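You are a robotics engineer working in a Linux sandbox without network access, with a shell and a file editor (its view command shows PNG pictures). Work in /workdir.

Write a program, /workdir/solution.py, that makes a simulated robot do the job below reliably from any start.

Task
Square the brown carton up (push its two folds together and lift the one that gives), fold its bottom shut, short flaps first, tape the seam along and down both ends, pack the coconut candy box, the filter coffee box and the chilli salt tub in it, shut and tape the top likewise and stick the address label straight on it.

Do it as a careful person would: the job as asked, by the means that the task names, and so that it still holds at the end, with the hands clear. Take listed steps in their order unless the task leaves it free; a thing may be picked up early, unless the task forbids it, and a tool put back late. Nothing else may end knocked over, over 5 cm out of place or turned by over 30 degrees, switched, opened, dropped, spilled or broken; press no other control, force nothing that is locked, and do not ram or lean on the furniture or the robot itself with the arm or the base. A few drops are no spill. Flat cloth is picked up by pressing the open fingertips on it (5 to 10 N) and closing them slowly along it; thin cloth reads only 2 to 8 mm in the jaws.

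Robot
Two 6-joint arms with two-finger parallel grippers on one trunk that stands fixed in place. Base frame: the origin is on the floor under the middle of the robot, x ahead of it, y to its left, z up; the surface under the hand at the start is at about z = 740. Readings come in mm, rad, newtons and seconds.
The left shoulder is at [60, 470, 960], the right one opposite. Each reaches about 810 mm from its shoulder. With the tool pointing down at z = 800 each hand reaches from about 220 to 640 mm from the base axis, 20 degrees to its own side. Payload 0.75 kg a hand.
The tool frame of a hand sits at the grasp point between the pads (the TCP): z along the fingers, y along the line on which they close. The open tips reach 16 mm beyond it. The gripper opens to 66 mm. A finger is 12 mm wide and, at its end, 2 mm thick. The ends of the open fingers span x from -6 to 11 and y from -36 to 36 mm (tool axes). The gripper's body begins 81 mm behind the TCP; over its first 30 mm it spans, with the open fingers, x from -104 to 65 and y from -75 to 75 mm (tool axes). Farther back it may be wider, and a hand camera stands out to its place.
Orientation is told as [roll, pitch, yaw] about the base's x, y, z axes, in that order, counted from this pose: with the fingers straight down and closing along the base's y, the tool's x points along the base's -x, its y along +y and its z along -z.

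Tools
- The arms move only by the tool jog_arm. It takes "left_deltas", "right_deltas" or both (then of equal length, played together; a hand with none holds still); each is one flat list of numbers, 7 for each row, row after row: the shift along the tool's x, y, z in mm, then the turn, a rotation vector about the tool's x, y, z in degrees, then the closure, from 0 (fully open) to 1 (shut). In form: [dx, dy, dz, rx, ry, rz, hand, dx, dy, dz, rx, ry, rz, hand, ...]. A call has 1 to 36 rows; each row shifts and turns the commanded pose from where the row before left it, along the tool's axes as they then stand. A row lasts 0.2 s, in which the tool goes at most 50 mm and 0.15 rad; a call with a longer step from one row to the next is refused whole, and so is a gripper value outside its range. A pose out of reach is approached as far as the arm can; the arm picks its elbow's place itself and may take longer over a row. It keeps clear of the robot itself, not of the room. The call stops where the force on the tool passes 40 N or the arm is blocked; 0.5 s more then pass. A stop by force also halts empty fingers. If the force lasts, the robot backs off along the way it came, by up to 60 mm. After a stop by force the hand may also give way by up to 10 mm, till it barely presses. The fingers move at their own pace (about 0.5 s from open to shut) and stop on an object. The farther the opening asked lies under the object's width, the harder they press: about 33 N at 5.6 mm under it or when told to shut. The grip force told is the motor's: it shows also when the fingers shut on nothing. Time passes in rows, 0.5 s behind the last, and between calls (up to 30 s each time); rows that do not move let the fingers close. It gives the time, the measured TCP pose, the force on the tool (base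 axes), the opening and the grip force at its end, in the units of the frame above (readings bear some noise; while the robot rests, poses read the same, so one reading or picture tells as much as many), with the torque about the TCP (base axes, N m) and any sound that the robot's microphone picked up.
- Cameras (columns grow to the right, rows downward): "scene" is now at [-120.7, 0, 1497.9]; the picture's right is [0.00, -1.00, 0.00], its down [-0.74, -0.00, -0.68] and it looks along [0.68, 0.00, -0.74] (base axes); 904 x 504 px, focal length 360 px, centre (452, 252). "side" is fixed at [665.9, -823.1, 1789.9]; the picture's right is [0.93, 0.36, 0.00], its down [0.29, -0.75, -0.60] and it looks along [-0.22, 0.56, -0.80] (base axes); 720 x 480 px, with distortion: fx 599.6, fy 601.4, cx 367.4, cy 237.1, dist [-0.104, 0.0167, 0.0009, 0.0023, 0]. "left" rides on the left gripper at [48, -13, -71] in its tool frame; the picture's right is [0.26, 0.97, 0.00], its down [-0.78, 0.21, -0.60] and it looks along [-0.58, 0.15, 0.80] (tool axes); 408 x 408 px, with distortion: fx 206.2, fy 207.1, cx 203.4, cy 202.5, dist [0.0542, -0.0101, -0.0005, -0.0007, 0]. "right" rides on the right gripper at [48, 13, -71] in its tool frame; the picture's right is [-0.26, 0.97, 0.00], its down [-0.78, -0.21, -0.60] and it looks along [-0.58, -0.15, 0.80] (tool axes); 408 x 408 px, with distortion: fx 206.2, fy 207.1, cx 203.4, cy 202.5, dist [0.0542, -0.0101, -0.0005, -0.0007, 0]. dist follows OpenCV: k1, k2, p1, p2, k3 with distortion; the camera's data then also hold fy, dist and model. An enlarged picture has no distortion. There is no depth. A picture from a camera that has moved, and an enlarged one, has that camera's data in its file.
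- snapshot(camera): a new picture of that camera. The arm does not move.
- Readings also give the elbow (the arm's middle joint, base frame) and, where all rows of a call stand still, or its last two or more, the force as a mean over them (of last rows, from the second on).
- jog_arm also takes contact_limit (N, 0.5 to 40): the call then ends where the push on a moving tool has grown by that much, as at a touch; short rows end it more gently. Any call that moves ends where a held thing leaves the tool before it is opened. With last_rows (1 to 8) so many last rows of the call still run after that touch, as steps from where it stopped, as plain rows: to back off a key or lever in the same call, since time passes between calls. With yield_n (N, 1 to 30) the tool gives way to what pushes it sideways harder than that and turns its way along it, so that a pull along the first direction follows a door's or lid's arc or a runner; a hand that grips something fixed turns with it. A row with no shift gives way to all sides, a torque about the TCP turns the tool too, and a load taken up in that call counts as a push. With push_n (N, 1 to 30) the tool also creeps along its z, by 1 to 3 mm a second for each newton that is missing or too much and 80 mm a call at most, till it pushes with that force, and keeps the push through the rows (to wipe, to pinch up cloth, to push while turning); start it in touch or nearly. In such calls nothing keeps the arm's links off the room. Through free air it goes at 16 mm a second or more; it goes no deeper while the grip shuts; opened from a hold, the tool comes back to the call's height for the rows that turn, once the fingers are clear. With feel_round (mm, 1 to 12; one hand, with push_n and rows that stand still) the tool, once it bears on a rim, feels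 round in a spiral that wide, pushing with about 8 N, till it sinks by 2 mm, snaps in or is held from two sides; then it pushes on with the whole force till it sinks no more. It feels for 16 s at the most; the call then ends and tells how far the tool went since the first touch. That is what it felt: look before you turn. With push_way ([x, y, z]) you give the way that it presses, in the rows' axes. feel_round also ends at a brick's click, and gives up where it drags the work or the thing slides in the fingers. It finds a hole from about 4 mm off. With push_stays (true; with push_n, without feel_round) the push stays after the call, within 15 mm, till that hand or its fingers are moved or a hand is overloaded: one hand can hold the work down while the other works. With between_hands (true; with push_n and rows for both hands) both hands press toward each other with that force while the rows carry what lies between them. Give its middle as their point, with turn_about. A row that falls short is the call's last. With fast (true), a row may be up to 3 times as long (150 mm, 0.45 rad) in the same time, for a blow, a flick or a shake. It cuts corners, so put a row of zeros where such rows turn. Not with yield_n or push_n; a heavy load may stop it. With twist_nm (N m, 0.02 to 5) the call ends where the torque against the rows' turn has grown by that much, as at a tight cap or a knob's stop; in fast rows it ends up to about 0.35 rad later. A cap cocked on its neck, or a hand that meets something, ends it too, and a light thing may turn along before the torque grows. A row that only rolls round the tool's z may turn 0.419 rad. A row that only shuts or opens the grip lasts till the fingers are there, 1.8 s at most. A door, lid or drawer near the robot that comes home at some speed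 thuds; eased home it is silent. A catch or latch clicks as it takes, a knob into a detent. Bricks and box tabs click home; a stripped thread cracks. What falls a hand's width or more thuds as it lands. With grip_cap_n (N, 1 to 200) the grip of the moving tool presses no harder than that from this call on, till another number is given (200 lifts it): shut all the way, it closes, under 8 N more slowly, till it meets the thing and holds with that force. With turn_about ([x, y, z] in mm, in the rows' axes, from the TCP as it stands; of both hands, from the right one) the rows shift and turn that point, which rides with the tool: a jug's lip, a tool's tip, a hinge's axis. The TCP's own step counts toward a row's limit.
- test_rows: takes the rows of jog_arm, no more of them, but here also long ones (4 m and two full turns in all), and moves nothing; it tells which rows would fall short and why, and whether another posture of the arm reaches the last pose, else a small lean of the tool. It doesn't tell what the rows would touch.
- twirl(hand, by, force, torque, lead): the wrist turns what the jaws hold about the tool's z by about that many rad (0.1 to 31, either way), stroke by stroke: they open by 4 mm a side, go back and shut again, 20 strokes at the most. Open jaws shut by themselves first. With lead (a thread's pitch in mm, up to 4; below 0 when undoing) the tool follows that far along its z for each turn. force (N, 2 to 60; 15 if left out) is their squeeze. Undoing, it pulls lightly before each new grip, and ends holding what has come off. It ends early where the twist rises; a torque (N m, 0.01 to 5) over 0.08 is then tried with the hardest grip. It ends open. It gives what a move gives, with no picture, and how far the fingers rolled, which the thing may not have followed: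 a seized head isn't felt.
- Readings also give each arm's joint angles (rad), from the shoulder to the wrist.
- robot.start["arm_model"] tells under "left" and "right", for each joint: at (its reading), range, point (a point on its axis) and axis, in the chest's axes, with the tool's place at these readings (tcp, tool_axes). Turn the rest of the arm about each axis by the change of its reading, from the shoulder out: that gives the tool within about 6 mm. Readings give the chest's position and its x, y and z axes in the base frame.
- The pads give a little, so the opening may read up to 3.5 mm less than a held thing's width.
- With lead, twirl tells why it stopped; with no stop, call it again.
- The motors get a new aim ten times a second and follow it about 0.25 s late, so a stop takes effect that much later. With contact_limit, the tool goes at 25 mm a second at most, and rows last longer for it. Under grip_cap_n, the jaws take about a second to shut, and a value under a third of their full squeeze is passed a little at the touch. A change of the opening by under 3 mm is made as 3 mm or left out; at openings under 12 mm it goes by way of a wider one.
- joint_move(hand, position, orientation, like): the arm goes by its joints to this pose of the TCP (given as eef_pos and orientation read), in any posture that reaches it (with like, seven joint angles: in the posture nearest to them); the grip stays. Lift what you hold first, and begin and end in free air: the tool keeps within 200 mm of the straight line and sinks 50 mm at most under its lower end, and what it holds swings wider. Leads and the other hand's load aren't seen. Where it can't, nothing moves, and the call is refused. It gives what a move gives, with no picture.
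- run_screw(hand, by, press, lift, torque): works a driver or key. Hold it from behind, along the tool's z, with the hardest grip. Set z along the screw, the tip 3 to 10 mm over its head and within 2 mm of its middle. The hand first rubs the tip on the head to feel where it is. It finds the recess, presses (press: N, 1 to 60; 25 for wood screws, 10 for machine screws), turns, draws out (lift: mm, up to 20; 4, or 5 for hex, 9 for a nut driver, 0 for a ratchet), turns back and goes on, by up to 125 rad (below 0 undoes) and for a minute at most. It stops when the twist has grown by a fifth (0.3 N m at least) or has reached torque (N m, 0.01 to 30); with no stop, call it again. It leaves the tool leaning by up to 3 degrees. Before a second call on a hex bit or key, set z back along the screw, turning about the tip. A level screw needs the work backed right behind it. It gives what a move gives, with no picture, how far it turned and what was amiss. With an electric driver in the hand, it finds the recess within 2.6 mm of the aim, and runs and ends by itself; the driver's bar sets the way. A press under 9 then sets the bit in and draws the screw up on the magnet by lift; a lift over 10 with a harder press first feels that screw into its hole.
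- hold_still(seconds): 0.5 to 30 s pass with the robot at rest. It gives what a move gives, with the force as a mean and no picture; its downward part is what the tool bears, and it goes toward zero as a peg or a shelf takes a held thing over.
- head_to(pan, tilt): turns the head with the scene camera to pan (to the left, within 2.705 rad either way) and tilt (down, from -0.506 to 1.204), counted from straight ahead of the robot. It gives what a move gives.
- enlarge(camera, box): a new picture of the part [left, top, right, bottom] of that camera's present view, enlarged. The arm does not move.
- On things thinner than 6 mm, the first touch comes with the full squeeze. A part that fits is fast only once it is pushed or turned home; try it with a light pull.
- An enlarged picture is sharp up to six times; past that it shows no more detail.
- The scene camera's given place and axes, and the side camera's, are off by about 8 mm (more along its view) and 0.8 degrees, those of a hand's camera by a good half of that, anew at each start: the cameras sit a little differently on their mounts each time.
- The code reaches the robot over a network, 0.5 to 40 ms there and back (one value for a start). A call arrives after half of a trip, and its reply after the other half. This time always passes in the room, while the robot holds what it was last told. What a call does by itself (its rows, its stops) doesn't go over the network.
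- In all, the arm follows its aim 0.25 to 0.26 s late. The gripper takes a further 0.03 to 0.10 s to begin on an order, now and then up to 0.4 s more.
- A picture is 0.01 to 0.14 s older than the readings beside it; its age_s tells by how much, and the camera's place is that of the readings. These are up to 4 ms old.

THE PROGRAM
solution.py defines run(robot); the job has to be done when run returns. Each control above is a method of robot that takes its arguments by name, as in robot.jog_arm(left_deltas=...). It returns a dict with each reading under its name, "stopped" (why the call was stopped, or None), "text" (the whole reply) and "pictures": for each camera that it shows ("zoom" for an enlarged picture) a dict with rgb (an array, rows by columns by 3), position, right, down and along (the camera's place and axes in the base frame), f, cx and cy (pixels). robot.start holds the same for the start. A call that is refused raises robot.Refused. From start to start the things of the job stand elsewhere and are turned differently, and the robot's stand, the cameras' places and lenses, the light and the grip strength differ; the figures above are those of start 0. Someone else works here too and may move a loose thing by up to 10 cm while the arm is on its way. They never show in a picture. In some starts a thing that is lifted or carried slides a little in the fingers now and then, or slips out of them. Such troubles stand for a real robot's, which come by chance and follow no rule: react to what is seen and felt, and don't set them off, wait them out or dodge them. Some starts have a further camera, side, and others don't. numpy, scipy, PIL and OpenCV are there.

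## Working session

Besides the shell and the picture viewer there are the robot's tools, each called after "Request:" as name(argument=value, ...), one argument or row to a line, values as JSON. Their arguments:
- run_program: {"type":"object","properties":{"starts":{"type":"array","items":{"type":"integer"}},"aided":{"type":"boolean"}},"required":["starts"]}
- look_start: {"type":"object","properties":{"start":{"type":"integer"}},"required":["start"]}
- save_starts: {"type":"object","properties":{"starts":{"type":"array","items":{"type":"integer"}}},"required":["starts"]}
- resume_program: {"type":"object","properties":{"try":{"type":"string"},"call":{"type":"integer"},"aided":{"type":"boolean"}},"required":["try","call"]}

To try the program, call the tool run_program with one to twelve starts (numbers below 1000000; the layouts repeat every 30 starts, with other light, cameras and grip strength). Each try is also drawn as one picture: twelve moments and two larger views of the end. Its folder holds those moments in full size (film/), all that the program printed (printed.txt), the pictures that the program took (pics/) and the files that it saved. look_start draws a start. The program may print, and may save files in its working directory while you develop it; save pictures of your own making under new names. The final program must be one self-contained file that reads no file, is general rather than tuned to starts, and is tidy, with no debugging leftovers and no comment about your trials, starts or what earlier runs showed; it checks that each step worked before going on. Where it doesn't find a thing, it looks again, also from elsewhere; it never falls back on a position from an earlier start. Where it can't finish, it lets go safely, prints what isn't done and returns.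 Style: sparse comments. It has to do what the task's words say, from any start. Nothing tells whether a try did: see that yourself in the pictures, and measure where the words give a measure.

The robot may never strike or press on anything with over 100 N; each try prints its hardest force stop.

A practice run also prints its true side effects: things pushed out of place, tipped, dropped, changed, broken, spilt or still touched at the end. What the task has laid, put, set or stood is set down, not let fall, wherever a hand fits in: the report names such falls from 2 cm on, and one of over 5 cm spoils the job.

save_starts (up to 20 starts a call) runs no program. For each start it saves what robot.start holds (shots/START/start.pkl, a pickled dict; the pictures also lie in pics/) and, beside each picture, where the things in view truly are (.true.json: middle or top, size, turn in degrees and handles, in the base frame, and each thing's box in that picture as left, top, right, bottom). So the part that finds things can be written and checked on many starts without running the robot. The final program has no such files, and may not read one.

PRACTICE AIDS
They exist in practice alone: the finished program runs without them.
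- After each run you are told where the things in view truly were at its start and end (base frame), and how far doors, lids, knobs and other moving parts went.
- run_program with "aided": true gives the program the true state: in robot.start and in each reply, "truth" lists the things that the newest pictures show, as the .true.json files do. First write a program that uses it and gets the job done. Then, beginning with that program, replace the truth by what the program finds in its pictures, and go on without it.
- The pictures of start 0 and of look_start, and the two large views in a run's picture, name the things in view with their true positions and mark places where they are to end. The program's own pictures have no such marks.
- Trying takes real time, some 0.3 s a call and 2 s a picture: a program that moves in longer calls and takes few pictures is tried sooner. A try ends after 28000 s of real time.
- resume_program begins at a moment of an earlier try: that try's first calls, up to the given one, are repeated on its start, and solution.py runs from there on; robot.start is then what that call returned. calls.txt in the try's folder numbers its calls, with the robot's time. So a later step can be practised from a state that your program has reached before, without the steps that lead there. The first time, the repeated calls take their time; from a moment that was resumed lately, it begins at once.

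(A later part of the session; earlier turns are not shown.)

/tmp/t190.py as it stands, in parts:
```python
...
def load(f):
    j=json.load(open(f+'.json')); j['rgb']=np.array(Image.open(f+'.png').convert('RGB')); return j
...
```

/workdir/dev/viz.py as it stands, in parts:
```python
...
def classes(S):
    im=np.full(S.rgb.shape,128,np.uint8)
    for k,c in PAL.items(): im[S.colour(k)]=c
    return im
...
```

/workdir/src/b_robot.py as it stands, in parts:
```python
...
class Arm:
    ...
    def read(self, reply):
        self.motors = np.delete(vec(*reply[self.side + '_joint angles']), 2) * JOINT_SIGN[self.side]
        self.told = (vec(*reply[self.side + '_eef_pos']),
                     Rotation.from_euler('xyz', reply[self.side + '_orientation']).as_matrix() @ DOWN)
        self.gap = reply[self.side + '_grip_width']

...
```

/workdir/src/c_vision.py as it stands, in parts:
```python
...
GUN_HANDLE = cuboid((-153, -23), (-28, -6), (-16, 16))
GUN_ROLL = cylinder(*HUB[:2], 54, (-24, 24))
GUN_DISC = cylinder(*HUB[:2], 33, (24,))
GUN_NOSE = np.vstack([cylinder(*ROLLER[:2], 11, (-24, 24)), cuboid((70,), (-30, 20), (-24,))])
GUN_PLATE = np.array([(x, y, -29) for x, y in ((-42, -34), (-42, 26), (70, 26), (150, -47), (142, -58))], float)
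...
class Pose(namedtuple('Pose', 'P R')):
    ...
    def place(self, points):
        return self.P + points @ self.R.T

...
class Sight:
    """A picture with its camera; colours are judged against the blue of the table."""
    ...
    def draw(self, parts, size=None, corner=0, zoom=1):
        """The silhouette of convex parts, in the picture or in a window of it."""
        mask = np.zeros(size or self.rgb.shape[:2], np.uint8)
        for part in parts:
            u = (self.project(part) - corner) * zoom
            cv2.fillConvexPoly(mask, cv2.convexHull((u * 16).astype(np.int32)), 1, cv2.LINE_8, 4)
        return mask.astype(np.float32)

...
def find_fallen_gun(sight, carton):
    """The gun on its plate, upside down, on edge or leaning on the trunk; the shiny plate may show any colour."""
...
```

Request:
run_program(
  starts=[10,3,16,25,8,21],
  aided=true,
)

```text
start 10: the program ran to its end; ended at 480 s after 401 calls; force stops 1, the hardest at 40 N; side effects: none; picture: runs/104_start10/film.png
truly, at the start (base frame, mm): brown carton middle [450.0, -70.0, 742.0], turned -90.0 degrees; coconut candy box middle [433.0, 153.0, 757.0], turned 78.0 degrees; brown carton inside top [405.0, -70.0, 823.0], turned -90.0 degrees; filter coffee box middle [309.0, 340.0, 760.0], turned -100.0 degrees; chilli salt tub middle [482.0, 348.0, 763.0], turned 55.0 degrees; address label middle [555.0, 210.0, 815.0], turned -90.0 degrees; brown carton left bottom flap middle [363.0, -40.0, 748.0], turned to 0.0 degrees (shut 90.0, open 0.0); brown carton front bottom flap middle [359.0, -70.0, 742.0], turned to 0.0 degrees (shut 90.0, open 0.0); brown carton left wall middle [450.0, -40.0, 748.0], turned to 2.0 degrees (shut 90.0, open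 0.0); brown carton back bottom flap middle [359.0, -230.0, 751.0], turned to 0.0 degrees (shut 90.0, open 0.0); brown carton back wall middle [450.0, -230.0, 751.0], turned to 178.0 degrees (shut 90.0, open 0.0); brown carton right bottom flap middle [363.0, -260.0, 745.0], turned to -0.0 degrees (shut 90.0, open 0.0); brown carton right wall middle [450.0, -260.0, 745.0], turned to 2.0 degrees (shut 90.0, open 0.0); brown carton left top flap middle [537.0, -40.0, 748.0], turned to 0.0 degrees (shut 90.0, open 0.0); brown carton front top flap middle [541.0, -70.0, 742.0], turned to 0.0 degrees (shut 90.0, open 0.0); label feeder middle [581.0, 210.0, 777.0], turned -90.0 degrees
truly, at the end (base frame, mm): brown carton middle [282.0, -226.0, 871.0], turned -91.0 degrees; coconut candy box middle [433.0, 153.0, 757.0], turned 78.0 degrees; brown carton inside top [364.0, -227.0, 916.0], turned -91.0 degrees; filter coffee box middle [309.0, 340.0, 760.0], turned -100.0 degrees; chilli salt tub middle [482.0, 348.0, 763.0], turned 55.0 degrees; address label middle [555.0, 210.0, 815.0], turned -90.0 degrees; brown carton right wall middle [362.0, -338.0, 871.0], turned to 90.0 degrees (shut 90.0, open 0.0); brown carton left wall middle [365.0, -115.0, 871.0], turned to 90.0 degrees (shut 90.0, open 0.0); brown carton right bottom flap middle [363.0, -298.0, 917.0], turned to 91.7 degrees (shut 90.0, open 0.0); brown carton left bottom flap middle [365.0, -155.0, 918.0], turned to 90.0 degrees (shut 90.0, open 0.0); brown carton left top flap middle [365.0, -115.0, 784.0], turned to -0.0 degrees (shut 90.0, open 0.0); brown carton right top flap middle [362.0, -338.0, 784.0], turned to 0.0 degrees (shut 90.0, open 0.0); brown carton back bottom flap middle [405.0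, -227.0, 922.0], turned to 90.3 degrees (shut 90.0, open 0.0); brown carton front bottom flap middle [323.0, -226.0, 922.0], turned to 90.3 degrees (shut 90.0, open 0.0); red tape gun middle [467.0, -484.0, 769.0], turned 12.0 degrees; brown carton back wall middle [446.0, -228.0, 871.0], turned to 90.0 degrees (shut 90.0, open 0.0)
truly, parts that move: brown carton left bottom flap turns from 90 (shut) to 0 (open) degrees: 0 at the start, 0 to 105.7 on the way, 90 at the end; brown carton front bottom flap turns from 90 (shut) to 0 (open) degrees: 0 at the start, 0 to 90.3 on the way, 90.3 at the end; brown carton left wall turns from 90 (shut) to 0 (open) degrees: 2 at the start, 2 to 135 on the way, 90 at the end; brown carton back bottom flap turns from 90 (shut) to 0 (open) degrees: 0 at the start, 0 to 90.4 on the way, 90.3 at the end; brown carton back wall turns from 90 (shut) to 0 (open) degrees: 178 at the start, 45 to 178 on the way, 90 at the end; brown carton right bottom flap turns from 90 (shut) to 0 (open) degrees: -0 at the start, -0 to 155.8 on the way, 91.7 at the end; brown carton right wall turns from 90 (shut) to 0 (open) degrees: 2 at the start, 2 to 135 on the way, 90 at the end; brown carton left top flap turns from 90 (shut) to 0 (open) degrees: 0 at the start, 0 to 0 on the way, -0 at the end
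Trouble taping the bottom: injected drop.
Trouble taping the bottom: the handle of the tape gun is not in the fingers.
Trouble taping the bottom: the right arm has no way through [[737.0, -229.0, 882.0], [737.0, -229.0, 812.0], [737.0, -229.0, 792.0], [737.0, -229.0, 792.0], [705.0, -261.0, 792.0], [673.0, -293.0, 792.0], [673.0, -293.0, 882.0]].
Trouble taping the bottom: stopped in row 1 (right hand): the force on the tool passed its limit at 40 N (the readings are from after the stop); the commanded pose is now the measured one.

start 3: the program ran to its end; ended at 526 s after 416 calls; force stops 0; side effects: none; picture: runs/104_start3/film.png
truly, at the start (base frame, mm): brown carton middle [445.0, -114.0, 742.0], turned -63.0 degrees; coconut candy box middle [481.0, 100.0, 757.0], turned 166.0 degrees; brown carton inside top [405.0, -134.0, 823.0], turned -63.0 degrees; filter coffee box middle [428.0, 319.0, 760.0], turned -73.0 degrees; chilli salt tub middle [354.0, 140.0, 763.0], turned -51.0 degrees; address label middle [552.0, 235.0, 815.0], turned -103.0 degrees; brown carton left bottom flap middle [354.0, -126.0, 748.0], turned to 0.0 degrees (shut 90.0, open 0.0); brown carton front bottom flap middle [364.0, -155.0, 742.0], turned to 0.0 degrees (shut 90.0, open 0.0); brown carton left wall middle [432.0, -87.0, 748.0], turned to 2.0 degrees (shut 90.0, open 0.0); brown carton back bottom flap middle [436.0, -298.0, 751.0], turned to 0.0 degrees (shut 90.0, open 0.0); brown carton left top flap middle [510.0, -48.0, 748.0], turned to 0.0 degrees (shut 90.0, open 0.0); label feeder middle [577.0, 229.0, 777.0], turned -103.0 degrees; brown carton front top flap middle [527.0, -73.0, 742.0], turned to 0.0 degrees (shut 90.0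, open 0.0); brown carton back wall middle [517.0, -257.0, 751.0], turned to 178.0 degrees (shut 90.0, open 0.0); brown carton right bottom flap middle [453.0, -323.0, 745.0], turned to -0.0 degrees (shut 90.0, open 0.0); brown carton right wall middle [531.0, -284.0, 745.0], turned to 2.0 degrees (shut 90.0, open 0.0)
truly, at the end (base frame, mm): brown carton middle [280.0, -208.0, 871.0], turned -98.0 degrees; coconut candy box middle [481.0, 100.0, 757.0], turned 166.0 degrees; brown carton inside top [361.0, -220.0, 916.0], turned -98.0 degrees; filter coffee box middle [428.0, 319.0, 760.0], turned -73.0 degrees; chilli salt tub middle [354.0, 140.0, 763.0], turned -51.0 degrees; address label middle [552.0, 235.0, 815.0], turned -103.0 degrees; brown carton right wall middle [345.0, -329.0, 871.0], turned to 91.7 degrees (shut 90.0, open 0.0); brown carton left wall middle [378.0, -107.0, 871.0], turned to 91.7 degrees (shut 90.0, open 0.0); brown carton right bottom flap middle [349.0, -288.0, 915.0], turned to 93.8 degrees (shut 90.0, open 0.0); brown carton left bottom flap middle [373.0, -148.0, 918.0], turned to 90.1 degrees (shut 90.0, open 0.0); brown carton left top flap middle [378.0, -107.0, 784.0], turned to -0.0 degrees (shut 90.0, open 0.0); brown carton right top flap middle [345.0, -329.0, 784.0], turned to 0.0 degrees (shut 90.0, open 0.0); brown carton front bottom flap middle [320.0, -214.0, 922.0], turned to 90.4 degrees (shut 90.0, open 0.0); brown carton back bottom flap middle [402.0, -222.0, 922.0], turned to 90.3 degrees (shut 90.0, open 0.0); brown carton back wall middle [442.0, -228.0, 871.0], turned to 88.3 degrees (shut 90.0, open 0.0); brown carton front top flap middle [280.0, -208.0, 780.0], turned to 0.1 degrees (shut 90.0, open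 0.0)
truly, parts that move: brown carton left bottom flap turns from 90 (shut) to 0 (open) degrees: 0 at the start, 0 to 105.3 on the way, 90.1 at the end; brown carton front bottom flap turns from 90 (shut) to 0 (open) degrees: 0 at the start, -0.4 to 90.4 on the way, 90.4 at the end; brown carton left wall turns from 90 (shut) to 0 (open) degrees: 2 at the start, 2 to 135 on the way, 91.7 at the end; brown carton back bottom flap turns from 90 (shut) to 0 (open) degrees: 0 at the start, 0 to 90.8 on the way, 90.3 at the end; brown carton left top flap turns from 90 (shut) to 0 (open) degrees: 0 at the start, 0 to 0 on the way, -0 at the end; brown carton front top flap turns from 90 (shut) to 0 (open) degrees: 0 at the start, -3.1 to 1.2 on the way, 0.1 at the end; brown carton back wall turns from 90 (shut) to 0 (open) degrees: 178 at the start, 45 to 178 on the way, 88.3 at the end; brown carton right bottom flap turns from 90 (shut) to 0 (open) degrees: -0 at the start, -0 to 156.2 on the way, 93.8 at the end
Trouble taping the bottom: injected drop.

start 16: the program ran to its end; ended at 495 s after 396 calls; force stops 0; side effects: none; picture: runs/104_start16/film.png
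truly, at the start (base frame, mm): brown carton middle [450.0, -120.0, 742.0], turned -90.0 degrees; coconut candy box middle [414.0, 209.0, 757.0], turned 0.0 degrees; brown carton inside top [405.0, -120.0, 823.0], turned -90.0 degrees; filter coffee box middle [431.0, 281.0, 760.0], turned 179.0 degrees; chilli salt tub middle [314.0, 302.0, 763.0], turned 32.0 degrees; address label middle [555.0, 160.0, 815.0], turned -90.0 degrees; brown carton left bottom flap middle [363.0, -90.0, 748.0], turned to 0.0 degrees (shut 90.0, open 0.0); brown carton front bottom flap middle [359.0, -120.0, 742.0], turned to 0.0 degrees (shut 90.0, open 0.0); brown carton left wall middle [450.0, -90.0, 748.0], turned to 2.0 degrees (shut 90.0, open 0.0); brown carton back bottom flap middle [359.0, -280.0, 751.0], turned to 0.0 degrees (shut 90.0, open 0.0); brown carton left top flap middle [537.0, -90.0, 748.0], turned to 0.0 degrees (shut 90.0, open 0.0); brown carton back wall middle [450.0, -280.0, 751.0], turned to 178.0 degrees (shut 90.0, open 0.0); brown carton right bottom flap middle [363.0, -310.0, 745.0], turned to -0.0 degrees (shut 90.0, open 0.0); brown carton front top flap middle [541.0, -120.0, 742.0], turned to 0.0 degrees (shut 90.0, open 0.0); label feeder middle [581.0, 160.0, 777.0], turned -90.0 degrees; brown carton right wall middle [450.0, -310.0, 745.0], turned to 2.0 degrees (shut 90.0, open 0.0)
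truly, at the end (base frame, mm): brown carton middle [280.0, -208.0, 871.0], turned -95.0 degrees; coconut candy box middle [414.0, 209.0, 757.0], turned 0.0 degrees; brown carton inside top [362.0, -214.0, 916.0], turned -95.0 degrees; filter coffee box middle [431.0, 281.0, 760.0], turned 179.0 degrees; chilli salt tub middle [314.0, 302.0, 763.0], turned 32.0 degrees; address label middle [555.0, 160.0, 815.0], turned -90.0 degrees; brown carton left wall middle [371.0, -100.0, 871.0], turned to 92.2 degrees (shut 90.0, open 0.0); brown carton right wall middle [353.0, -323.0, 871.0], turned to 92.2 degrees (shut 90.0, open 0.0); brown carton left bottom flap middle [369.0, -140.0, 918.0], turned to 90.1 degrees (shut 90.0, open 0.0); brown carton right bottom flap middle [354.0, -282.0, 916.0], turned to 93.0 degrees (shut 90.0, open 0.0); brown carton left top flap middle [371.0, -100.0, 784.0], turned to -0.0 degrees (shut 90.0, open 0.0); brown carton right top flap middle [352.0, -323.0, 784.0], turned to -0.0 degrees (shut 90.0, open 0.0); brown carton back bottom flap middle [403.0, -212.0, 922.0], turned to 90.3 degrees (shut 90.0, open 0.0); brown carton front bottom flap middle [321.0, -211.0, 922.0], turned to 90.4 degrees (shut 90.0, open 0.0); brown carton back wall middle [444.0, -215.0, 871.0], turned to 87.8 degrees (shut 90.0, open 0.0); red tape gun middle [469.0, -542.0, 769.0], turned 9.0 degrees
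truly, parts that move: brown carton left bottom flap turns from 90 (shut) to 0 (open) degrees: 0 at the start, 0 to 107.5 on the way, 90.1 at the end; brown carton front bottom flap turns from 90 (shut) to 0 (open) degrees: 0 at the start, 0 to 90.4 on the way, 90.4 at the end; brown carton left wall turns from 90 (shut) to 0 (open) degrees: 2 at the start, 2 to 135 on the way, 92.2 at the end; brown carton back bottom flap turns from 90 (shut) to 0 (open) degrees: 0 at the start, 0 to 90.7 on the way, 90.3 at the end; brown carton left top flap turns from 90 (shut) to 0 (open) degrees: 0 at the start, 0 to 0 on the way, -0 at the end; brown carton back wall turns from 90 (shut) to 0 (open) degrees: 178 at the start, 45 to 178 on the way, 87.8 at the end; brown carton right bottom flap turns from 90 (shut) to 0 (open) degrees: -0 at the start, -0 to 155.4 on the way, 93 at the end; brown carton front top flap turns from 90 (shut) to 0 (open) degrees: 0 at the start, -0.6 to 0.7 on the way, 0.1 at the end
Trouble taping the bottom: injected drop.

start 25: the program ran to its end; ended at 463 s after 376 calls; force stops 0; side effects: none; picture: runs/104_start25/film.png
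truly, at the start (base frame, mm): brown carton middle [418.0, -112.0, 742.0], turned -106.0 degrees; coconut candy box middle [314.0, 84.0, 757.0], turned 15.0 degrees; brown carton inside top [375.0, -100.0, 823.0], turned -106.0 degrees; filter coffee box middle [457.0, 305.0, 760.0], turned -170.0 degrees; chilli salt tub middle [313.0, 211.0, 763.0], turned -9.0 degrees; address label middle [456.0, 190.0, 815.0], turned -101.0 degrees; brown carton front bottom flap middle [330.0, -88.0, 742.0], turned to 0.0 degrees (shut 90.0, open 0.0); brown carton left bottom flap middle [342.0, -60.0, 748.0], turned to 0.0 degrees (shut 90.0, open 0.0); brown carton back bottom flap middle [287.0, -242.0, 751.0], turned to 0.0 degrees (shut 90.0, open 0.0); label feeder middle [481.0, 185.0, 777.0], turned -101.0 degrees; brown carton left wall middle [427.0, -83.0, 748.0], turned to 2.0 degrees (shut 90.0, open 0.0); brown carton back wall middle [375.0, -266.0, 751.0], turned to 178.0 degrees (shut 90.0, open 0.0); brown carton left top flap middle [511.0, -107.0, 748.0], turned to 0.0 degrees (shut 90.0, open 0.0); brown carton front top flap middle [506.0, -137.0, 742.0], turned to 0.0 degrees (shut 90.0, open 0.0); brown carton back top flap middle [463.0, -291.0, 751.0], turned to 0.0 degrees (shut 90.0, open 0.0); leaflet middle [697.0, -105.0, 873.0], turned -99.0 degrees
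truly, at the end (base frame, mm): brown carton middle [287.0, -215.0, 871.0], turned -94.0 degrees; coconut candy box middle [314.0, 84.0, 757.0], turned 15.0 degrees; brown carton inside top [368.0, -221.0, 916.0], turned -94.0 degrees; filter coffee box middle [457.0, 305.0, 760.0], turned -170.0 degrees; chilli salt tub middle [313.0, 211.0, 763.0], turned -9.0 degrees; address label middle [456.0, 191.0, 815.0], turned -101.0 degrees; brown carton right wall middle [361.0, -331.0, 871.0], turned to 91.1 degrees (shut 90.0, open 0.0); brown carton left wall middle [376.0, -108.0, 871.0], turned to 91.1 degrees (shut 90.0, open 0.0); brown carton right bottom flap middle [362.0, -290.0, 916.0], turned to 93.0 degrees (shut 90.0, open 0.0); brown carton left bottom flap middle [374.0, -149.0, 918.0], turned to 90.0 degrees (shut 90.0, open 0.0); brown carton right top flap middle [360.0, -331.0, 784.0], turned to 0.0 degrees (shut 90.0, open 0.0); brown carton left top flap middle [376.0, -108.0, 784.0], turned to -0.0 degrees (shut 90.0, open 0.0); brown carton front bottom flap middle [327.0, -218.0, 922.0], turned to 90.3 degrees (shut 90.0, open 0.0); brown carton back bottom flap middle [409.0, -221.0, 922.0], turned to 90.3 degrees (shut 90.0, open 0.0); brown carton back wall middle [450.0, -223.0, 871.0], turned to 88.9 degrees (shut 90.0, open 0.0); red tape gun middle [464.0, -510.0, 769.0], turned -16.0 degrees
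truly, parts that move: brown carton front bottom flap turns from 90 (shut) to 0 (open) degrees: 0 at the start, 0 to 90.3 on the way, 90.3 at the end; brown carton left bottom flap turns from 90 (shut) to 0 (open) degrees: 0 at the start, 0 to 107.4 on the way, 90 at the end; brown carton back bottom flap turns from 90 (shut) to 0 (open) degrees: 0 at the start, 0 to 90.8 on the way, 90.3 at the end; brown carton left wall turns from 90 (shut) to 0 (open) degrees: 2 at the start, 2 to 135 on the way, 91.1 at the end; brown carton back wall turns from 90 (shut) to 0 (open) degrees: 178 at the start, 45 to 178 on the way, 88.9 at the end; brown carton left top flap turns from 90 (shut) to 0 (open) degrees: 0 at the start, 0 to 0 on the way, -0 at the end; brown carton front top flap turns from 90 (shut) to 0 (open) degrees: 0 at the start, -1.7 to 0.7 on the way, -0.5 at the end; brown carton back top flap turns from 90 (shut) to 0 (open) degrees: 0 at the start, -0.3 to 2.4 on the way, 1.2 at the end
Trouble taping the bottom: injected drop.

start 8: the program ran to its end; ended at 435 s after 344 calls; force stops 0; side effects: none; picture: runs/104_start8/film.png
truly, at the start (base frame, mm): coconut candy box middle [340.0, 183.0, 757.0], turned -98.0 degrees; brown carton inside top [405.0, -70.0, 823.0], turned -90.0 degrees; filter coffee box middle [407.0, 370.0, 760.0], turned 150.0 degrees; chilli salt tub middle [477.0, 95.0, 763.0], turned -31.0 degrees; address label middle [555.0, 210.0, 815.0], turned -90.0 degrees; brown carton left bottom flap middle [363.0, -40.0, 748.0], turned to 0.0 degrees (shut 90.0, open 0.0); brown carton front bottom flap middle [359.0, -70.0, 742.0], turned to 0.0 degrees (shut 90.0, open 0.0); label feeder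 middle [581.0, 210.0, 777.0], turned -90.0 degrees; brown carton left wall middle [450.0, -40.0, 748.0], turned to 2.0 degrees (shut 90.0, open 0.0); brown carton back bottom flap middle [359.0, -230.0, 751.0], turned to 0.0 degrees (shut 90.0, open 0.0); brown carton back wall middle [450.0, -230.0, 751.0], turned to 178.0 degrees (shut 90.0, open 0.0); brown carton right bottom flap middle [363.0, -260.0, 745.0], turned to -0.0 degrees (shut 90.0, open 0.0); brown carton left top flap middle [537.0, -40.0, 748.0], turned to 0.0 degrees (shut 90.0, open 0.0); brown carton front top flap middle [541.0, -70.0, 742.0], turned to 0.0 degrees (shut 90.0, open 0.0); brown carton right wall middle [450.0, -260.0, 745.0], turned to 2.0 degrees (shut 90.0, open 0.0); brown carton back top flap middle [541.0, -230.0, 751.0], turned to 0.0 degrees (shut 90.0, open 0.0)
truly, at the end (base frame, mm): brown carton middle [274.0, -214.0, 871.0], turned -97.0 degrees; coconut candy box middle [340.0, 183.0, 757.0], turned -98.0 degrees; brown carton inside top [355.0, -224.0, 916.0], turned -97.0 degrees; filter coffee box middle [407.0, 370.0, 760.0], turned 150.0 degrees; chilli salt tub middle [477.0, 95.0, 763.0], turned -31.0 degrees; address label middle [555.0, 210.0, 815.0], turned -90.0 degrees; brown carton right wall middle [342.0, -333.0, 871.0], turned to 91.5 degrees (shut 90.0, open 0.0); brown carton left wall middle [369.0, -111.0, 871.0], turned to 91.5 degrees (shut 90.0, open 0.0); brown carton right bottom flap middle [346.0, -292.0, 916.0], turned to 92.8 degrees (shut 90.0, open 0.0); brown carton left bottom flap middle [365.0, -151.0, 918.0], turned to 90.1 degrees (shut 90.0, open 0.0); brown carton right top flap middle [342.0, -333.0, 784.0], turned to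 -0.0 degrees (shut 90.0, open 0.0); brown carton left top flap middle [369.0, -111.0, 784.0], turned to 0.0 degrees (shut 90.0, open 0.0); brown carton back bottom flap middle [396.0, -225.0, 922.0], turned to 90.3 degrees (shut 90.0, open 0.0); brown carton front bottom flap middle [314.0, -219.0, 922.0], turned to 90.4 degrees (shut 90.0, open 0.0); brown carton back wall middle [437.0, -230.0, 871.0], turned to 88.5 degrees (shut 90.0, open 0.0); red tape gun middle [476.0, -486.0, 769.0], turned 9.0 degrees
truly, parts that move: brown carton left bottom flap turns from 90 (shut) to 0 (open) degrees: 0 at the start, 0 to 106.1 on the way, 90.1 at the end; brown carton front bottom flap turns from 90 (shut) to 0 (open) degrees: 0 at the start, 0 to 90.4 on the way, 90.4 at the end; brown carton left wall turns from 90 (shut) to 0 (open) degrees: 2 at the start, 2 to 135 on the way, 91.5 at the end; brown carton back bottom flap turns from 90 (shut) to 0 (open) degrees: 0 at the start, 0 to 90.6 on the way, 90.3 at the end; brown carton back wall turns from 90 (shut) to 0 (open) degrees: 178 at the start, 45 to 178 on the way, 88.5 at the end; brown carton right bottom flap turns from 90 (shut) to 0 (open) degrees: -0 at the start, -0 to 155 on the way, 92.8 at the end; brown carton left top flap turns from 90 (shut) to 0 (open) degrees: 0 at the start, 0 to 0 on the way, 0 at the end; brown carton front top flap turns from 90 (shut) to 0 (open) degrees: 0 at the start, -0.7 to 1.1 on the way, -0 at the end
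Trouble taping the bottom: injected drop.

start 21: the program ran to its end; ended at 465 s after 388 calls; force stops 0; side effects: none; picture: runs/104_start21/film.png
truly, at the start (base frame, mm): brown carton middle [450.0, -120.0, 742.0], turned -90.0 degrees; coconut candy box middle [370.0, 60.0, 757.0], turned 0.0 degrees; brown carton inside top [405.0, -120.0, 823.0], turned -90.0 degrees; filter coffee box middle [360.0, 145.0, 760.0], turned 0.0 degrees; chilli salt tub middle [314.0, 313.0, 763.0], turned 159.0 degrees; address label middle [555.0, 160.0, 815.0], turned -90.0 degrees; brown carton left bottom flap middle [363.0, -90.0, 748.0], turned to 0.0 degrees (shut 90.0, open 0.0); brown carton front bottom flap middle [359.0, -120.0, 742.0], turned to 0.0 degrees (shut 90.0, open 0.0); brown carton back bottom flap middle [359.0, -280.0, 751.0], turned to 0.0 degrees (shut 90.0, open 0.0); brown carton left wall middle [450.0, -90.0, 748.0], turned to 2.0 degrees (shut 90.0, open 0.0); brown carton right bottom flap middle [363.0, -310.0, 745.0], turned to -0.0 degrees (shut 90.0, open 0.0); brown carton back wall middle [450.0, -280.0, 751.0], turned to 178.0 degrees (shut 90.0, open 0.0); brown carton right wall middle [450.0, -310.0, 745.0], turned to 2.0 degrees (shut 90.0, open 0.0); label feeder middle [581.0, 160.0, 777.0], turned -90.0 degrees; brown carton left top flap middle [537.0, -90.0, 748.0], turned to 0.0 degrees (shut 90.0, open 0.0); brown carton front top flap middle [541.0, -120.0, 742.0], turned to 0.0 degrees (shut 90.0, open 0.0)
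truly, at the end (base frame, mm): brown carton middle [281.0, -213.0, 871.0], turned -92.0 degrees; coconut candy box middle [370.0, 60.0, 757.0], turned 0.0 degrees; brown carton inside top [362.0, -216.0, 916.0], turned -92.0 degrees; filter coffee box middle [360.0, 145.0, 760.0], turned 0.0 degrees; chilli salt tub middle [314.0, 313.0, 763.0], turned 159.0 degrees; address label middle [555.0, 160.0, 815.0], turned -90.0 degrees; brown carton right bottom flap middle [359.0, -284.0, 917.0], turned to 91.9 degrees (shut 90.0, open 0.0); brown carton right wall middle [359.0, -325.0, 871.0], turned to 91.8 degrees (shut 90.0, open 0.0); brown carton back bottom flap middle [404.0, -212.0, 922.0], turned to 90.3 degrees (shut 90.0, open 0.0); brown carton front bottom flap middle [321.0, -214.0, 922.0], turned to 90.3 degrees (shut 90.0, open 0.0); brown carton back wall middle [444.0, -213.0, 871.0], turned to 88.2 degrees (shut 90.0, open 0.0); red tape gun middle [307.0, -518.0, 786.0], turned 66.0 degrees; brown carton left bottom flap middle [366.0, -142.0, 918.0], turned to 90.0 degrees (shut 90.0, open 0.0)
truly, parts that move: brown carton left bottom flap turns from 90 (shut) to 0 (open) degrees: 0 at the start, 0 to 105.7 on the way, 90 at the end; brown carton front bottom flap turns from 90 (shut) to 0 (open) degrees: 0 at the start, 0 to 90.3 on the way, 90.3 at the end; brown carton back bottom flap turns from 90 (shut) to 0 (open) degrees: 0 at the start, 0 to 90.5 on the way, 90.3 at the end; brown carton left wall turns from 90 (shut) to 0 (open) degrees: 2 at the start, 2 to 135 on the way, 91.8 at the end; brown carton right bottom flap turns from 90 (shut) to 0 (open) degrees: -0 at the start, -0 to 155 on the way, 91.9 at the end; brown carton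 back wall turns from 90 (shut) to 0 (open) degrees: 178 at the start, 45 to 178 on the way, 88.2 at the end; brown carton right wall turns from 90 (shut) to 0 (open) degrees: 2 at the start, 2 to 135 on the way, 91.8 at the end; brown carton left top flap turns from 90 (shut) to 0 (open) degrees: 0 at the start, 0 to 0 on the way, 0 at the end
Trouble taping the bottom: the tape gun has slipped out of the fingers.
Trouble taping the bottom: the handle of the tape gun is not in the fingers.
Trouble taping the bottom: the handle of the tape gun is not in the fingers.
Trouble taping the bottom: the handle of the tape gun is not in the fingers.
Trouble taping the bottom: the handle of the tape gun is not in the fingers.
Trouble taping the bottom: the handle of the tape gun is not in the fingers.
Not done: taping the bottom, turning the carton upright, packing the goods, folding the top shut, taping the top, sticking the label on.
```

```bash
cd /workdir && for s in 10 3 16 25 8 21; do echo == $s; grep -E "DROP|TRUE|HOOK|gun room|FAILED|Trouble|back |^fallen \[|STOP|lay " runs/104_start$s/log.txt | cut -c1-210; done
```

```text
== 10
STOP 186 stopped in row 3 (right hand): the held thing left the tool; the commanded pose is now the measured one
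gun room 15 1 [0 0 1]
DROP at [539 -307 905] [546 -268 769] 47
Trouble taping the bottom: injected drop.
  FAILED call 305 t 384 l [4 -1 -10] F[4 0 3] w0 r [3 -2 5] F[9 4 -3] w50 | true [370 -222 871] 2.0 tilt 90 wall 90.0 bot [90, 90, 90, 92] top [1, 0, 0, 0] ['put_gun_back:2400']
fallen [9 12 0 0]
TRUE 316 none [689.3 -244 766]
gun room 0 1 [0 0 -1]
Trouble taping the bottom: the handle of the tape gun is not in the fingers.
  FAILED call 324 t 403 l [3 -1 -10] F[2 1 1] w0 r [23 4 47] F[18 5 30] w57 | true [370 -222 871] 2.0 tilt 90 wall 90.0 bot [90, 90, 90, 92] top [1, 0, 0, 0] ['return_gun:1648', 'take_gun:1603']
fallen [13 15 0 0]
TRUE 335 none [702.3 -239.1 766]
gun room 15 0.5 [0 0 -1]
Trouble taping the bottom: the right arm has no way through [[737.0, -229.0, 882.0], [737.0, -229.0, 812.0], [737.0, -229.0, 792.0], [737.0, -229.0, 792.0], [705.0, -261.0, 792.0], [673.0, -293.0, 792.0], [673.
  FAILED call 336 t 408 l [3 -1 -10] F[2 0 1] w0 r [3 2 -5] F[6 1 6] w58 | true [370 -222 871] 2.0 tilt 90 wall 90.0 bot [90, 90, 90, 92] top [1, 0, 0, 0] ['return_gun:1648', 'take_gun:1589', 'find_gun_to_take:
fallen [13 15 0 0]
TRUE 345 none [704.4 -237.9 766]
gun room 15 0.6 [0 0 -1]
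STOP 352 stopped in row 1 (right hand): the force on the tool passed its limit at 40 N (the readings are from after the stop); the commande
Trouble taping the bottom: stopped in row 1 (right hand): the force on the tool passed its limit at 40 N (the readings are from after the stop); the commanded pose is now the measured one.
  FAILED call 352 t 422 l [3 0 -9] F[-1 1 1] w0 r [0 0 0] F[3 0 -1] w59 | true [370 -222 871] 2.0 tilt 90 wall 90.0 bot [90, 90, 90, 92] top [1, 0, 0, 0] ['return_gun:1648', 'take_gun:1600', 'grip:286']
fallen [15 0 0 0]
TRUE 363 none [611.4 -265.4 769]
gun room 15 1 [0 0 1]
back [-3.836 3.939 0] 2.25
== 3
STOP 184 stopped in row 4 (right hand): the held thing left the tool; the commanded pose is now the measured one
gun room 15 1 [0 0 1]
DROP at [532 -286 902] [537 -250 769] 56
Trouble taping the bottom: injected drop.
  FAILED call 303 t 391 l [6 -1 -11] F[4 -1 1] w0 r [1 -1 5] F[8 2 -2] w50 | true [362 -218 871] -8.0 tilt 90 wall 91.7 bot [90, 90, 90, 94] top [1, 0, 0, 0] ['put_gun_back:2400']
fallen [0 0 0 0]
fallen [0 0 0 0]
fallen []
fallen [0 0 0 0]
fallen [36 15 0 0 26 11 0 0]
TRUE 330 none [553 -243.5 769]
gun room -18 0.43 [0 0 1]
fallen [0 0 0 0]
fallen [0 0 0 0]
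fallen []
fallen [0 0 0 0]
fallen [37 17 0 0 26 12 0 0]
TRUE 356 none [520.3 -319.7 769]
gun room 0 0.0 [0 0 1]
fallen [0 0 0 0]
fallen [0 0 0 0]
fallen []
fallen [0 0 0 0]
fallen [38 18 0 0 27 0 0 0]
TRUE 382 [478 -405 769] yaw 40 up [0 0 1] seen (array([11, 4, 0]), 2)
gun room 15 1 [0 0 1]
back [-4.339 1.112 0] -1.0
== 16
gun room 15 1 [0 0 1]
DROP at [529 -302 906] [533 -267 769] 52
Trouble taping the bottom: injected drop.
  FAILED call 299 t 380 l [5 -1 -10] F[5 -1 3] w0 r [3 1 6] F[10 3 -2] w50 | true [362 -212 871] -5.0 tilt 90 wall 92.2 bot [90, 90, 90, 93] top [1, 0, 0, 0] ['put_gun_back:2400']
fallen [5 0 0 0]
TRUE 310 none [575.3 -188.9 769]
gun room -18 -0.48 [0 0 1]
fallen [0 0 0 0]
fallen [0 0 0 0]
fallen []
fallen [0 0 0 0]
fallen [37 17 0 0 26 12 0 0]
TRUE 336 none [513.8 -331.6 769]
gun room 0 -0.09 [0 0 1]
fallen [0 0 0 0]
fallen [0 0 0 0]
fallen []
fallen [0 0 0 0]
fallen [37 17 0 0 27 0 0 0]
TRUE 362 [481 -407 769] yaw 45 up [0 0 1] seen (array([0, -3, 0]), 1)
gun room 15 1 [0 0 1]
back [-2.831 -3.893 0] -1.5
== 25
gun room 15 1 [0 0 1]
DROP at [542 -323 904] [536 -288 769] 70
Trouble taping the bottom: injected drop.
  FAILED call 311 t 393 l [5 -2 -10] F[5 0 3] w0 r [2 1 5] F[12 2 -2] w50 | true [372 -218 871] -3.0 tilt 90 wall 91.1 bot [90, 90, 90, 93] top [1, 0, 0, 0] ['put_gun_back:2400']
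fallen []
fallen []
fallen []
fallen []
fallen [35 16 0 0 31 15 0 0]
TRUE 338 none [545.4 -277.1 769]
gun room 15 1 [0 0 1]
back [-2.039 0.7334 0] -0.5
== 8
gun room 15 1 [0 0 1]
DROP at [525 -310 905] [534 -275 769] 45
Trouble taping the bottom: injected drop.
  FAILED call 299 t 383 l [5 -1 -12] F[4 -2 3] w0 r [2 1 5] F[6 2 -3] w50 | true [360 -220 871] -5.0 tilt 90 wall 91.5 bot [90, 90, 90, 93] top [1, 0, 0, 0] ['put_gun_back:2400']
fallen [6 0 0 0]
TRUE 310 none [556.6 -273.6 769]
gun room -18 0.86 [0 0 1]
back [4.888 1.562 0] 0.0
== 21
STOP 184 stopped in row 3 (right hand): the held thing left the tool; the commanded pose is now the measured one
gun room 15 1 [0 0 1]
STOP 281 stopped in row 1 (right hand): the held thing left the tool; the commanded pose is now the measured one
Trouble taping the bottom: the tape gun has slipped out of the fingers.
  FAILED call 285 t 358 l [5 4 -1] F[0 -3 17] w0 r [4 4 7] F[4 -8 0] w0 | true [363 -213 871] -2.0 tilt 90 wall 91.8 bot [90, 90, 90, 92] top [1, 0, 0, 0] ['run_tape:1735', 'stroke:1676', 'go:279']
fallen [0 0 0 0 0 0 0 0]
fallen [0 0 0 0 0 22 0 0 0 18 0 0 0]
TRUE 299 none [351.9 -527.2 766]
gun room 15 1 [0 0 -1]
Trouble taping the bottom: the handle of the tape gun is not in the fingers.
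  FAILED call 307 t 389 l [4 0 -11] F[3 -1 0] w0 r [-4 -1 -2] F[0 -1 3] w58 | true [363 -213 871] -2.0 tilt 90 wall 91.8 bot [90, 90, 90, 92] top [1, 0, 0, 0] ['return_gun:1648', 'take_gun:1603']
fallen [0 24 0 0 0 25 0 0]
TRUE 318 [324 -529 786] yaw 76 up [0.46 -0.89 0] seen (array([-6, 14, 4]), 96)
gun room 15 1 [0 0 -1]
Trouble taping the bottom: the handle of the tape gun is not in the fingers.
  FAILED call 326 t 407 l [4 0 -10] F[1 0 1] w0 r [1 1 0] F[2 -1 4] w58 | true [363 -213 871] -2.0 tilt 90 wall 91.8 bot [90, 90, 90, 92] top [1, 0, 0, 0] ['return_gun:1648', 'take_gun:1603']
fallen [0 25 0 0 0 26 0 0]
TRUE 337 [323 -528 786] yaw 73 up [0.46 -0.89 0] seen (array([-8, 15, 4]), 96)
gun room 15 1 [0 0 -1]
Trouble taping the bottom: the handle of the tape gun is not in the fingers.
  FAILED call 345 t 425 l [2 0 -10] F[-2 1 -1] w0 r [-2 -1 1] F[0 1 3] w58 | true [363 -213 871] -2.0 tilt 90 wall 91.8 bot [90, 90, 90, 92] top [1, 0, 0, 0] ['return_gun:1648', 'take_gun:1603']
fallen [0 26 0 0 0 27 0 0]
TRUE 356 [318 -525 786] yaw 71 up [0.46 -0.89 0] seen (array([-7, 16, 4]), 96)
gun room 15 1 [0 0 -1]
Trouble taping the bottom: the handle of the tape gun is not in the fingers.
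  FAILED call 364 t 443 l [2 0 -10] F[-1 0 -1] w0 r [-2 -2 0] F[1 -2 1] w58 | true [363 -213 871] -2.0 tilt 90 wall 91.8 bot [90, 90, 90, 92] top [1, 0, 0, 0] ['return_gun:1648', 'take_gun:1603']
fallen [0 27 0 0 0 27 0 0]
TRUE 375 none [332.5 -517.5 766]
gun room 0 1 [0 0 -1]
Trouble taping the bottom: the handle of the tape gun is not in the fingers.
  FAILED call 383 t 461 l [2 0 -9] F[0 -1 -1] w0 r [-2 1 -2] F[3 0 3] w58 | true [363 -213 871] -2.0 tilt 90 wall 91.8 bot [90, 90, 90, 92] top [1, 0, 0, 0] ['return_gun:1648', 'take_gun:1603']
```

```bash
cd /workdir && ls runs/104_start21/ runs/104_start10 | head -60; cat dev/falltest.py; sed -n 1,130p src/c_vision.py
```

```text
runs/104_start10:
calls.txt
fail306c.png
fail306i.png
fail325c.png
fail325i.png
fail337c.png
fail337i.png
fail353c.png
fail353i.png
film
film.png
log.txt
none316c.png
none335c.png
none345c.png
none363c.png
pics
printed.txt
solution.py
state2.pkl

runs/104_start21/:
calls.txt
fail286c.png
fail286i.png
fail308c.png
fail308i.png
fail327c.png
fail327i.png
fail346c.png
fail346i.png
fail365c.png
fail365i.png
fail384c.png
fail384i.png
fallen318.pkl
fallen337.pkl
fallen356.pkl
film
film.png
log.txt
none299c.png
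none375c.png
pics
printed.txt
solution.py
state2.pkl
exec(open('dev/off.py').read().replace("l if not l.endswith('# DEV') else ''","l if not l.endswith('# DEV') or 'fallen' in l else ''"))
import re,time
for d in sorted(sum([glob.glob(f'runs/{p}_*') for p in sys.argv[1:]],[])):
    seen=set()
    for f in sorted(glob.glob(d+'/fallen*.pkl'),key=lambda f:int(f.split('fallen')[1][:-4])):
        pic,err,tc,P,R=pickle.load(open(f,'rb')); k=tuple((P/8).round())
        if k in seen: continue
        seen.add(k); s=Sight(pic,err,tc); T=Pose(P,R); carton=[]
        log=open(d+'/log.txt').read().split('TRUE '+f.split('fallen')[1][:-4]+' ')[0]
        b=re.findall(r'^box \[(\S+) (\S+) (\S+?)[ \]]',log,re.M)
        if b:
            sh=lambda x,y,yaw: [p for up in (LONG_DOWN,SHUT) for p in Pose(vec(x,y,INVERTED),Rz(yaw)).place(carton_shape(90,up,STRAIGHT))]
            x=s.fit([(sh,['card'],['table'])],[vec(*map(float,b[-1]))],(4,4,2),doubt=vec(4,4,1))[0]; carton=sh(*x)
        t=time.time()
        try: g=find_fallen_gun(s,carton); r=((g.at(*GRIP)-T.at(*GRIP)).round(),(g.at(35,9,0)-T.at(35,9,0)).round(),round(norm(rotvec(g.R@R.T))/DEG))
        except Failed: r=None
        bad=r is None or norm(r[0])>16 or r[2]>12
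        print('  BAD' if bad else '     ',f[5:],P[2],R[2].round(1),*(r or ['none']),f'{time.time()-t:.0f}s',flush=True)


# ---------------------------------------------------------------- shapes

TABLE, WORK_Y = 740, -220
HALF_LENGTH, HALF_WIDTH, BOARD, FLAP = 110, 80, 3, 80
LONG_HINGE, SHORT_HINGE = 51, 47
STRAIGHT, SHUT = (0, 0, 0, 0), (90, 90, 90, 90)

GUN_HEIGHT = 769
GRIP, HUB, ROLLER = vec(-85, -17, 0), vec(35, 9, 0), vec(140, -50, 0)
GUN_HANDLE = cuboid((-153, -23), (-28, -6), (-16, 16))
GUN_ROLL = cylinder(*HUB[:2], 54, (-24, 24))
GUN_DISC = cylinder(*HUB[:2], 33, (24,))
GUN_NOSE = np.vstack([cylinder(*ROLLER[:2], 11, (-24, 24)), cuboid((70,), (-30, 20), (-24,))])
GUN_PLATE = np.array([(x, y, -29) for x, y in ((-42, -34), (-42, 26), (70, 26), (150, -47), (142, -58))], float)
GUN_RESTS = [(np.eye(3), GUN_HEIGHT), (Rx(180), 766), (Ry(-21) @ Rx(-90), 789), (Ry(48) @ Rx(-90), 827)]
GUN_ON_TRUNK = [(Ry(20) @ Rx(-23), 803)]

LABEL_HEIGHT = 815
LABEL = cuboid((-57, 57), (-38, 38), (0,))

Good = namedtuple('Good', 'name colour length width height axis')
CANDY = Good('coconut candy box', 'green', 110, 50, 34, None)
COFFEE = Good('filter coffee box', 'red', 90, 52, 40, None)
TUB = Good('chilli salt tub', 'card', 54, 54, 46, 'z')
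GOODS = CANDY, COFFEE, TUB

HAND_BODY = np.vstack([cuboid((-37, 20), range(-75, 76, 30), (-75, -97)), cuboid((-100, -70), (-22, 22), (-94,)),
                       cuboid((-113, 60), (-22, 22), (-117,)), cuboid((60,), (0,), (-75,)),
                       cuboid((-35, 35), (-35, 35), (-140, -200))])
FINGER_SECTIONS = (0, 6, 2, 16), (-4, 9, 7, 6), (-8, 12, 12, -4), (-17, 20, 22, -27), (-27, 27, 26, -50)


class Pose(namedtuple('Pose', 'P R')):
    def at(self, x, y, z):
        return self.P + self.R @ vec(x, y, z)

    def place(self, points):
        return self.P + points @ self.R.T

    @property
    def yaw(self):
        return heading(self.R[:, 1]) - 90


TRUNK = Pose(vec(0, 0, 900), np.eye(3)), vec(170, 700, 300)
TRUNK_TOP = cuboid((60, 175), (-600, 0), (837,))


def on_its_side(good):
    return good._replace(width=good.height, height=good.width, axis=good.axis and 'y')


def good_shape(good):
    x, y, z = (vec(-.5, .5) * size for size in good[2:5])
    if good.axis == 'z':
        return cylinder(0, 0, x[1], z)
    return cylinder(0, 0, x[1], y) @ Rx(90) if good.axis else cuboid(x, y, z)


def carton_shape(corner, upper, lower):
    """The panels of the carton: y along its length, z along the tube; flaps in the order far, left, near, right."""
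    across = vec(sin(corner), -cos(corner), 0) * HALF_WIDTH
    corners = [across - Y * HALF_LENGTH, across + Y * HALF_LENGTH, Y * HALF_LENGTH - across, -Y * HALF_LENGTH - across]
    panels = []
    for i, hinge in enumerate((LONG_HINGE, SHORT_HINGE) * 2):
        a, b = corners[i], corners[(i + 1) % 4]
        along = unit(b - a)
        out = vec(along[1], -along[0], 0)
        edge = np.array([a - along * 2, b + along * 2])
        panels.append(np.vstack([edge + Z * z + out * t for z in (hinge, -hinge) for t in (0, BOARD)]))
        edge = np.array([a + along * 2, b - along * 2])
        for up, fold in ((Z, upper[i]), (-Z, lower[i])):
            way, face = up * cos(fold) - out * sin(fold), out * cos(fold) + up * sin(fold)
            panels.append(np.vstack([edge + up * hinge + way * r + face * t for r in (0, FLAP) for t in (0, BOARD)]))
    return np.array(panels)


def lying_shape(x, y, yaw, corner, tilt=0):
    """The carton on its side, by the middle of the wall that it lies on; tilt lifts it about its left fold."""
    R = Rz(yaw) @ Rx(-tilt)
    fold = vec(x, y, TABLE + BOARD) + Rz(yaw) @ Y * HALF_LENGTH
    centre = fold + R @ vec(0, -HALF_LENGTH - HALF_WIDTH * cos(corner), HALF_WIDTH * sin(corner))
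    return Pose(centre, R @ Ry(-90)).place(carton_shape(corner, STRAIGHT, STRAIGHT))


def hand_points(way):
    fingers = [cuboid((back, front), vec(-1, 1) * (way.gap / 2 + thick), (z,)) for back, front, thick, z in FINGER_SECTIONS]
    return Pose(way.P - way.R @ TIP, way.R).place(np.vstack([*fingers, HAND_BODY]))


def clearance(points, blocks):
    """How near the points come to the blocks (pose, half sizes)."""
    beyond = [np.abs((points - pose.P) @ pose.R) - half for pose, half in blocks]
    return min((np.linalg.norm(np.maximum(d, 0), axis=1) + np.minimum(d.max(1), 0)).min() for d in beyond)


def finger_shape(side, gap, length=1., margin=0.):
    tip = cuboid((-margin, 6 + margin), (-margin, 1 + margin), (16 + margin,))
    root = cuboid((-9 - margin, 14 + margin), (-margin, 9.5 + margin), (-8,))
    return (np.vstack([tip, tip + (root - tip) * length]) + Y * gap / 2) * vec(1, side, 1)


# ---------------------------------------------------------------- vision

def find_table_colour(rgb):
    """The table is the bluest thing in view."""
    logs = np.log(cv2.GaussianBlur(rgb.astype(np.float32), (0, 0), 1.5) + 4).reshape(-1, 3)
    logs = logs[logs[:, 2] > np.percentile(logs[:, 2], 80) - .6]
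    blue = logs[:, 2] - logs[:, 0]
    return np.median(logs[blue > np.percentile(blue, 97) - .15], 0)


def covered(masks):
    """Each mask less those that follow it."""
    return [mask * (sum(masks[i + 1:]) == 0) for i, mask in enumerate(masks)]


class Sight:
    """A picture with its camera; colours are judged against the blue of the table."""

    def __init__(self, picture, error, table_colour=None):
        self.rgb, self.picture = picture['rgb'], picture
        self.focal, self.centre = picture['f'], vec(picture['cx'], picture['cy'])
        self.table_colour, self.classes = table_colour, None
        self.correct(error)

    def correct(self, error):
        axes = np.array([self.picture[k] for k in ('right', 'down', 'along')], float)
```

```bash
cd /workdir && cat > /tmp/t21.py <<'E'
exec(open('dev/off.py').read().replace("l if not l.endswith('# DEV') else ''","l if not l.endswith('# DEV') or 'fallen' in l else ''"))
from PIL import Image
ims=[]
for n in (318,356):
    pic,err,tc,P,R=pickle.load(open(f'runs/104_start21/fallen{n}.pkl','rb')); s=Sight(pic,err,tc)
    g=find_fallen_gun(s,[])
    for pose in (Pose(P,R),g):
        im=s.rgb.copy()
        for part,c in ((GUN_HANDLE,(0,255,0)),(GUN_ROLL,(255,255,0)),(GUN_DISC,(255,0,255)),(GUN_PLATE,(255,255,255)),(GUN_NOSE,(0,255,255))):
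            cv2.drawContours(im,cv2.findContours(s.draw([pose.place(part)]).astype(np.uint8),0,1)[0],-1,c,1)
        ims.append(im)
    raw=s.rgb.copy()
    cl=np.zeros_like(raw)
    for k,c in dict(red=(255,0,0),card=(200,150,50),table=(0,0,255),white=(255,255,255)).items(): cl[s.classes[k]]=c
Image.fromarray(np.vstack([np.hstack([raw,cl]),np.hstack(ims[2:4])])).resize((1500,840)).save('v/m.png')
E
python3 /tmp/t21.py; sed -n 130,215p src/c_vision.py
```

```text
fallen parts [  700. 18700.  6500.] 0.83
fallen parts [  500. 19200.  7000.] 0.83
fallen parts [ -800. 15400.     0.] 0.85
fallen [ 0. 26.  0.  0.  0. 27.  0.  0.  0.  0.  0.  0.  0.]
fallen parts [    0. 21100.  7000.] 0.83
fallen parts [  100. 21600.  7100.] 0.83
fallen parts [ 1100. 15400.  4600.] 0.83
fallen [ 0. 28.  0.  0.  0. 29.  0.  0.  0. 21.  0.  0.  0.]
        axes = np.array([self.picture[k] for k in ('right', 'down', 'along')], float)
        self.origin, self.axes = vec(*self.picture['position']) + error[:3] @ axes, rot(error[3:]) @ axes

    def project(self, P):
        d = (P - self.origin) @ self.axes.T
        return self.centre + self.focal * d[..., :2] / d[..., 2:]

    def scale(self, P):
        return self.focal / ((P - self.origin) @ self.axes[2])

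    def ground(self, u, z):
        ray = np.concatenate([(u - self.centre) / self.focal, np.ones_like(u[..., :1])], -1) @ self.axes
        return self.origin + ray * (z - self.origin[2]) / ray[..., 2:]

    def colour(self, *names):
        if self.classes is None:
            logs = np.log(cv2.GaussianBlur(self.rgb.astype(np.float32), (0, 0), .8) + 4)
            r, light, b = np.moveaxis(logs - self.table_colour, -1, 0)
            r, b = r - light, b - light
            red = (r > .55) & (b > np.interp(r, (.55, .72, 1.4), (-.42, -.7, -1.04)))
            white = (self.rgb.min(2) > 235) | (light > .25) & (b - r < -.28) & (r > .08) & (r < .4) & (b > -.36)
            card = ~red & ((r > .36) & (b < np.where(light > -.5, -.45, -.64)) | (light > .15) & (r > .15) & (b < -.36))
            self.classes = {'table': ~white & (b - r > -.28) & (b > -.25) & (r > -.2), 'green': (r < .02) & (b < -.42),
                            'red': red, 'white': white, 'card': card, 'orange': card & (r > .74) & (b < -.95),
                            'warm': r + b / 2 > .3}
        return np.any([self.classes[name] for name in names], 0)

    def weight(self, own, others):
        """How much each pixel speaks for a part of those own colours; a colour named again counts again."""
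        return sum(self.colour(name) * np.float32(sign) for names, sign in ((own, 1), (others, -1)) for name in names)

    def tint(self, points):
        """The median hue about these points, whatever the light's strength."""
        u = self.project(points).astype(np.float32)[None]
        logs = np.log(cv2.remap(self.rgb, u[..., 0], u[..., 1], cv2.INTER_LINEAR)[0] + 4.)
        return np.median(logs[:, ::2] - logs[:, 1:2], 0)

    def blobs(self, mask, z, least):
        """Patches of at least that many mm2 at height z, largest first: (area, points on that plane)."""
        mask = cv2.morphologyEx(mask.astype(np.uint8), cv2.MORPH_OPEN, np.ones((3, 3)))
        found = []
        for contour in cv2.findContours(mask, cv2.RETR_EXTERNAL, cv2.CHAIN_APPROX_NONE)[0]:
            points = self.ground(contour[:, 0].astype(float), z)
            area = cv2.contourArea(points[:, :2].astype(np.float32))
            if area > least:
                found.append((area, points))
        return sorted(found, key=lambda blob: -blob[0])

    def draw(self, parts, size=None, corner=0, zoom=1):
        """The silhouette of convex parts, in the picture or in a window of it."""
        mask = np.zeros(size or self.rgb.shape[:2], np.uint8)
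        for part in parts:
            u = (self.project(part) - corner) * zoom
            cv2.fillConvexPoly(mask, cv2.convexHull((u * 16).astype(np.int32)), 1, cv2.LINE_8, 4)
        return mask.astype(np.float32)

    def share(self, parts, *names):
        """Which part of the silhouette has one of these colours."""
        mask = self.draw(parts)
        return float((mask * self.colour(*names)).sum() / max(mask.sum(), 1))

    def explained(self, parts, name):
        """Which part of the patches of that colour that it overlaps the silhouette covers."""
        mask = cv2.dilate(self.draw(parts), np.ones((7, 7))) > 0
        patches = cv2.connectedComponents(cv2.erode(self.colour(name).astype(np.uint8), np.ones((5, 5))))[1]
        overlapped = np.isin(patches, patches[mask & (patches > 0)])
        return float(mask[overlapped].sum()) / max(overlapped.sum(), 1)

    def fit(self, layers, starts, steps, rounds=5, doubt=None, covering=False):
        """Find the parameters for which the silhouettes cover most of their own colours and least of others.

        layers: (parameters -> convex parts, own colours, other colours). doubt: how far the parameters may
        lie from the start. Gives the parameters and how well they fit, 1 at best.
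        """
        u = self.project(np.vstack([part for shape, _, _ in layers for s in starts for part in shape(*s)]))
        margin = 20 + .15 * np.ptp(u, axis=0).max()
        corner, end = (np.clip(bound, 0, self.rgb.shape[1::-1]) for bound in (u.min(0) - margin, u.max(0) + margin))
        extent = np.maximum(end - corner, 20)
        zoom = 360 / math.sqrt(extent.prod())
        size = tuple(int(n) for n in extent * zoom)
        window = np.c_[np.eye(2), -corner] * zoom
        weights = [cv2.warpAffine(self.weight(*colours), window, size).ravel() for _, *colours in layers]

        def masks(x):
            drawn = [self.draw(shape(*x), size[::-1], corner, zoom).ravel() for shape, _, _ in layers]
            return covered(drawn) if covering else drawn
```

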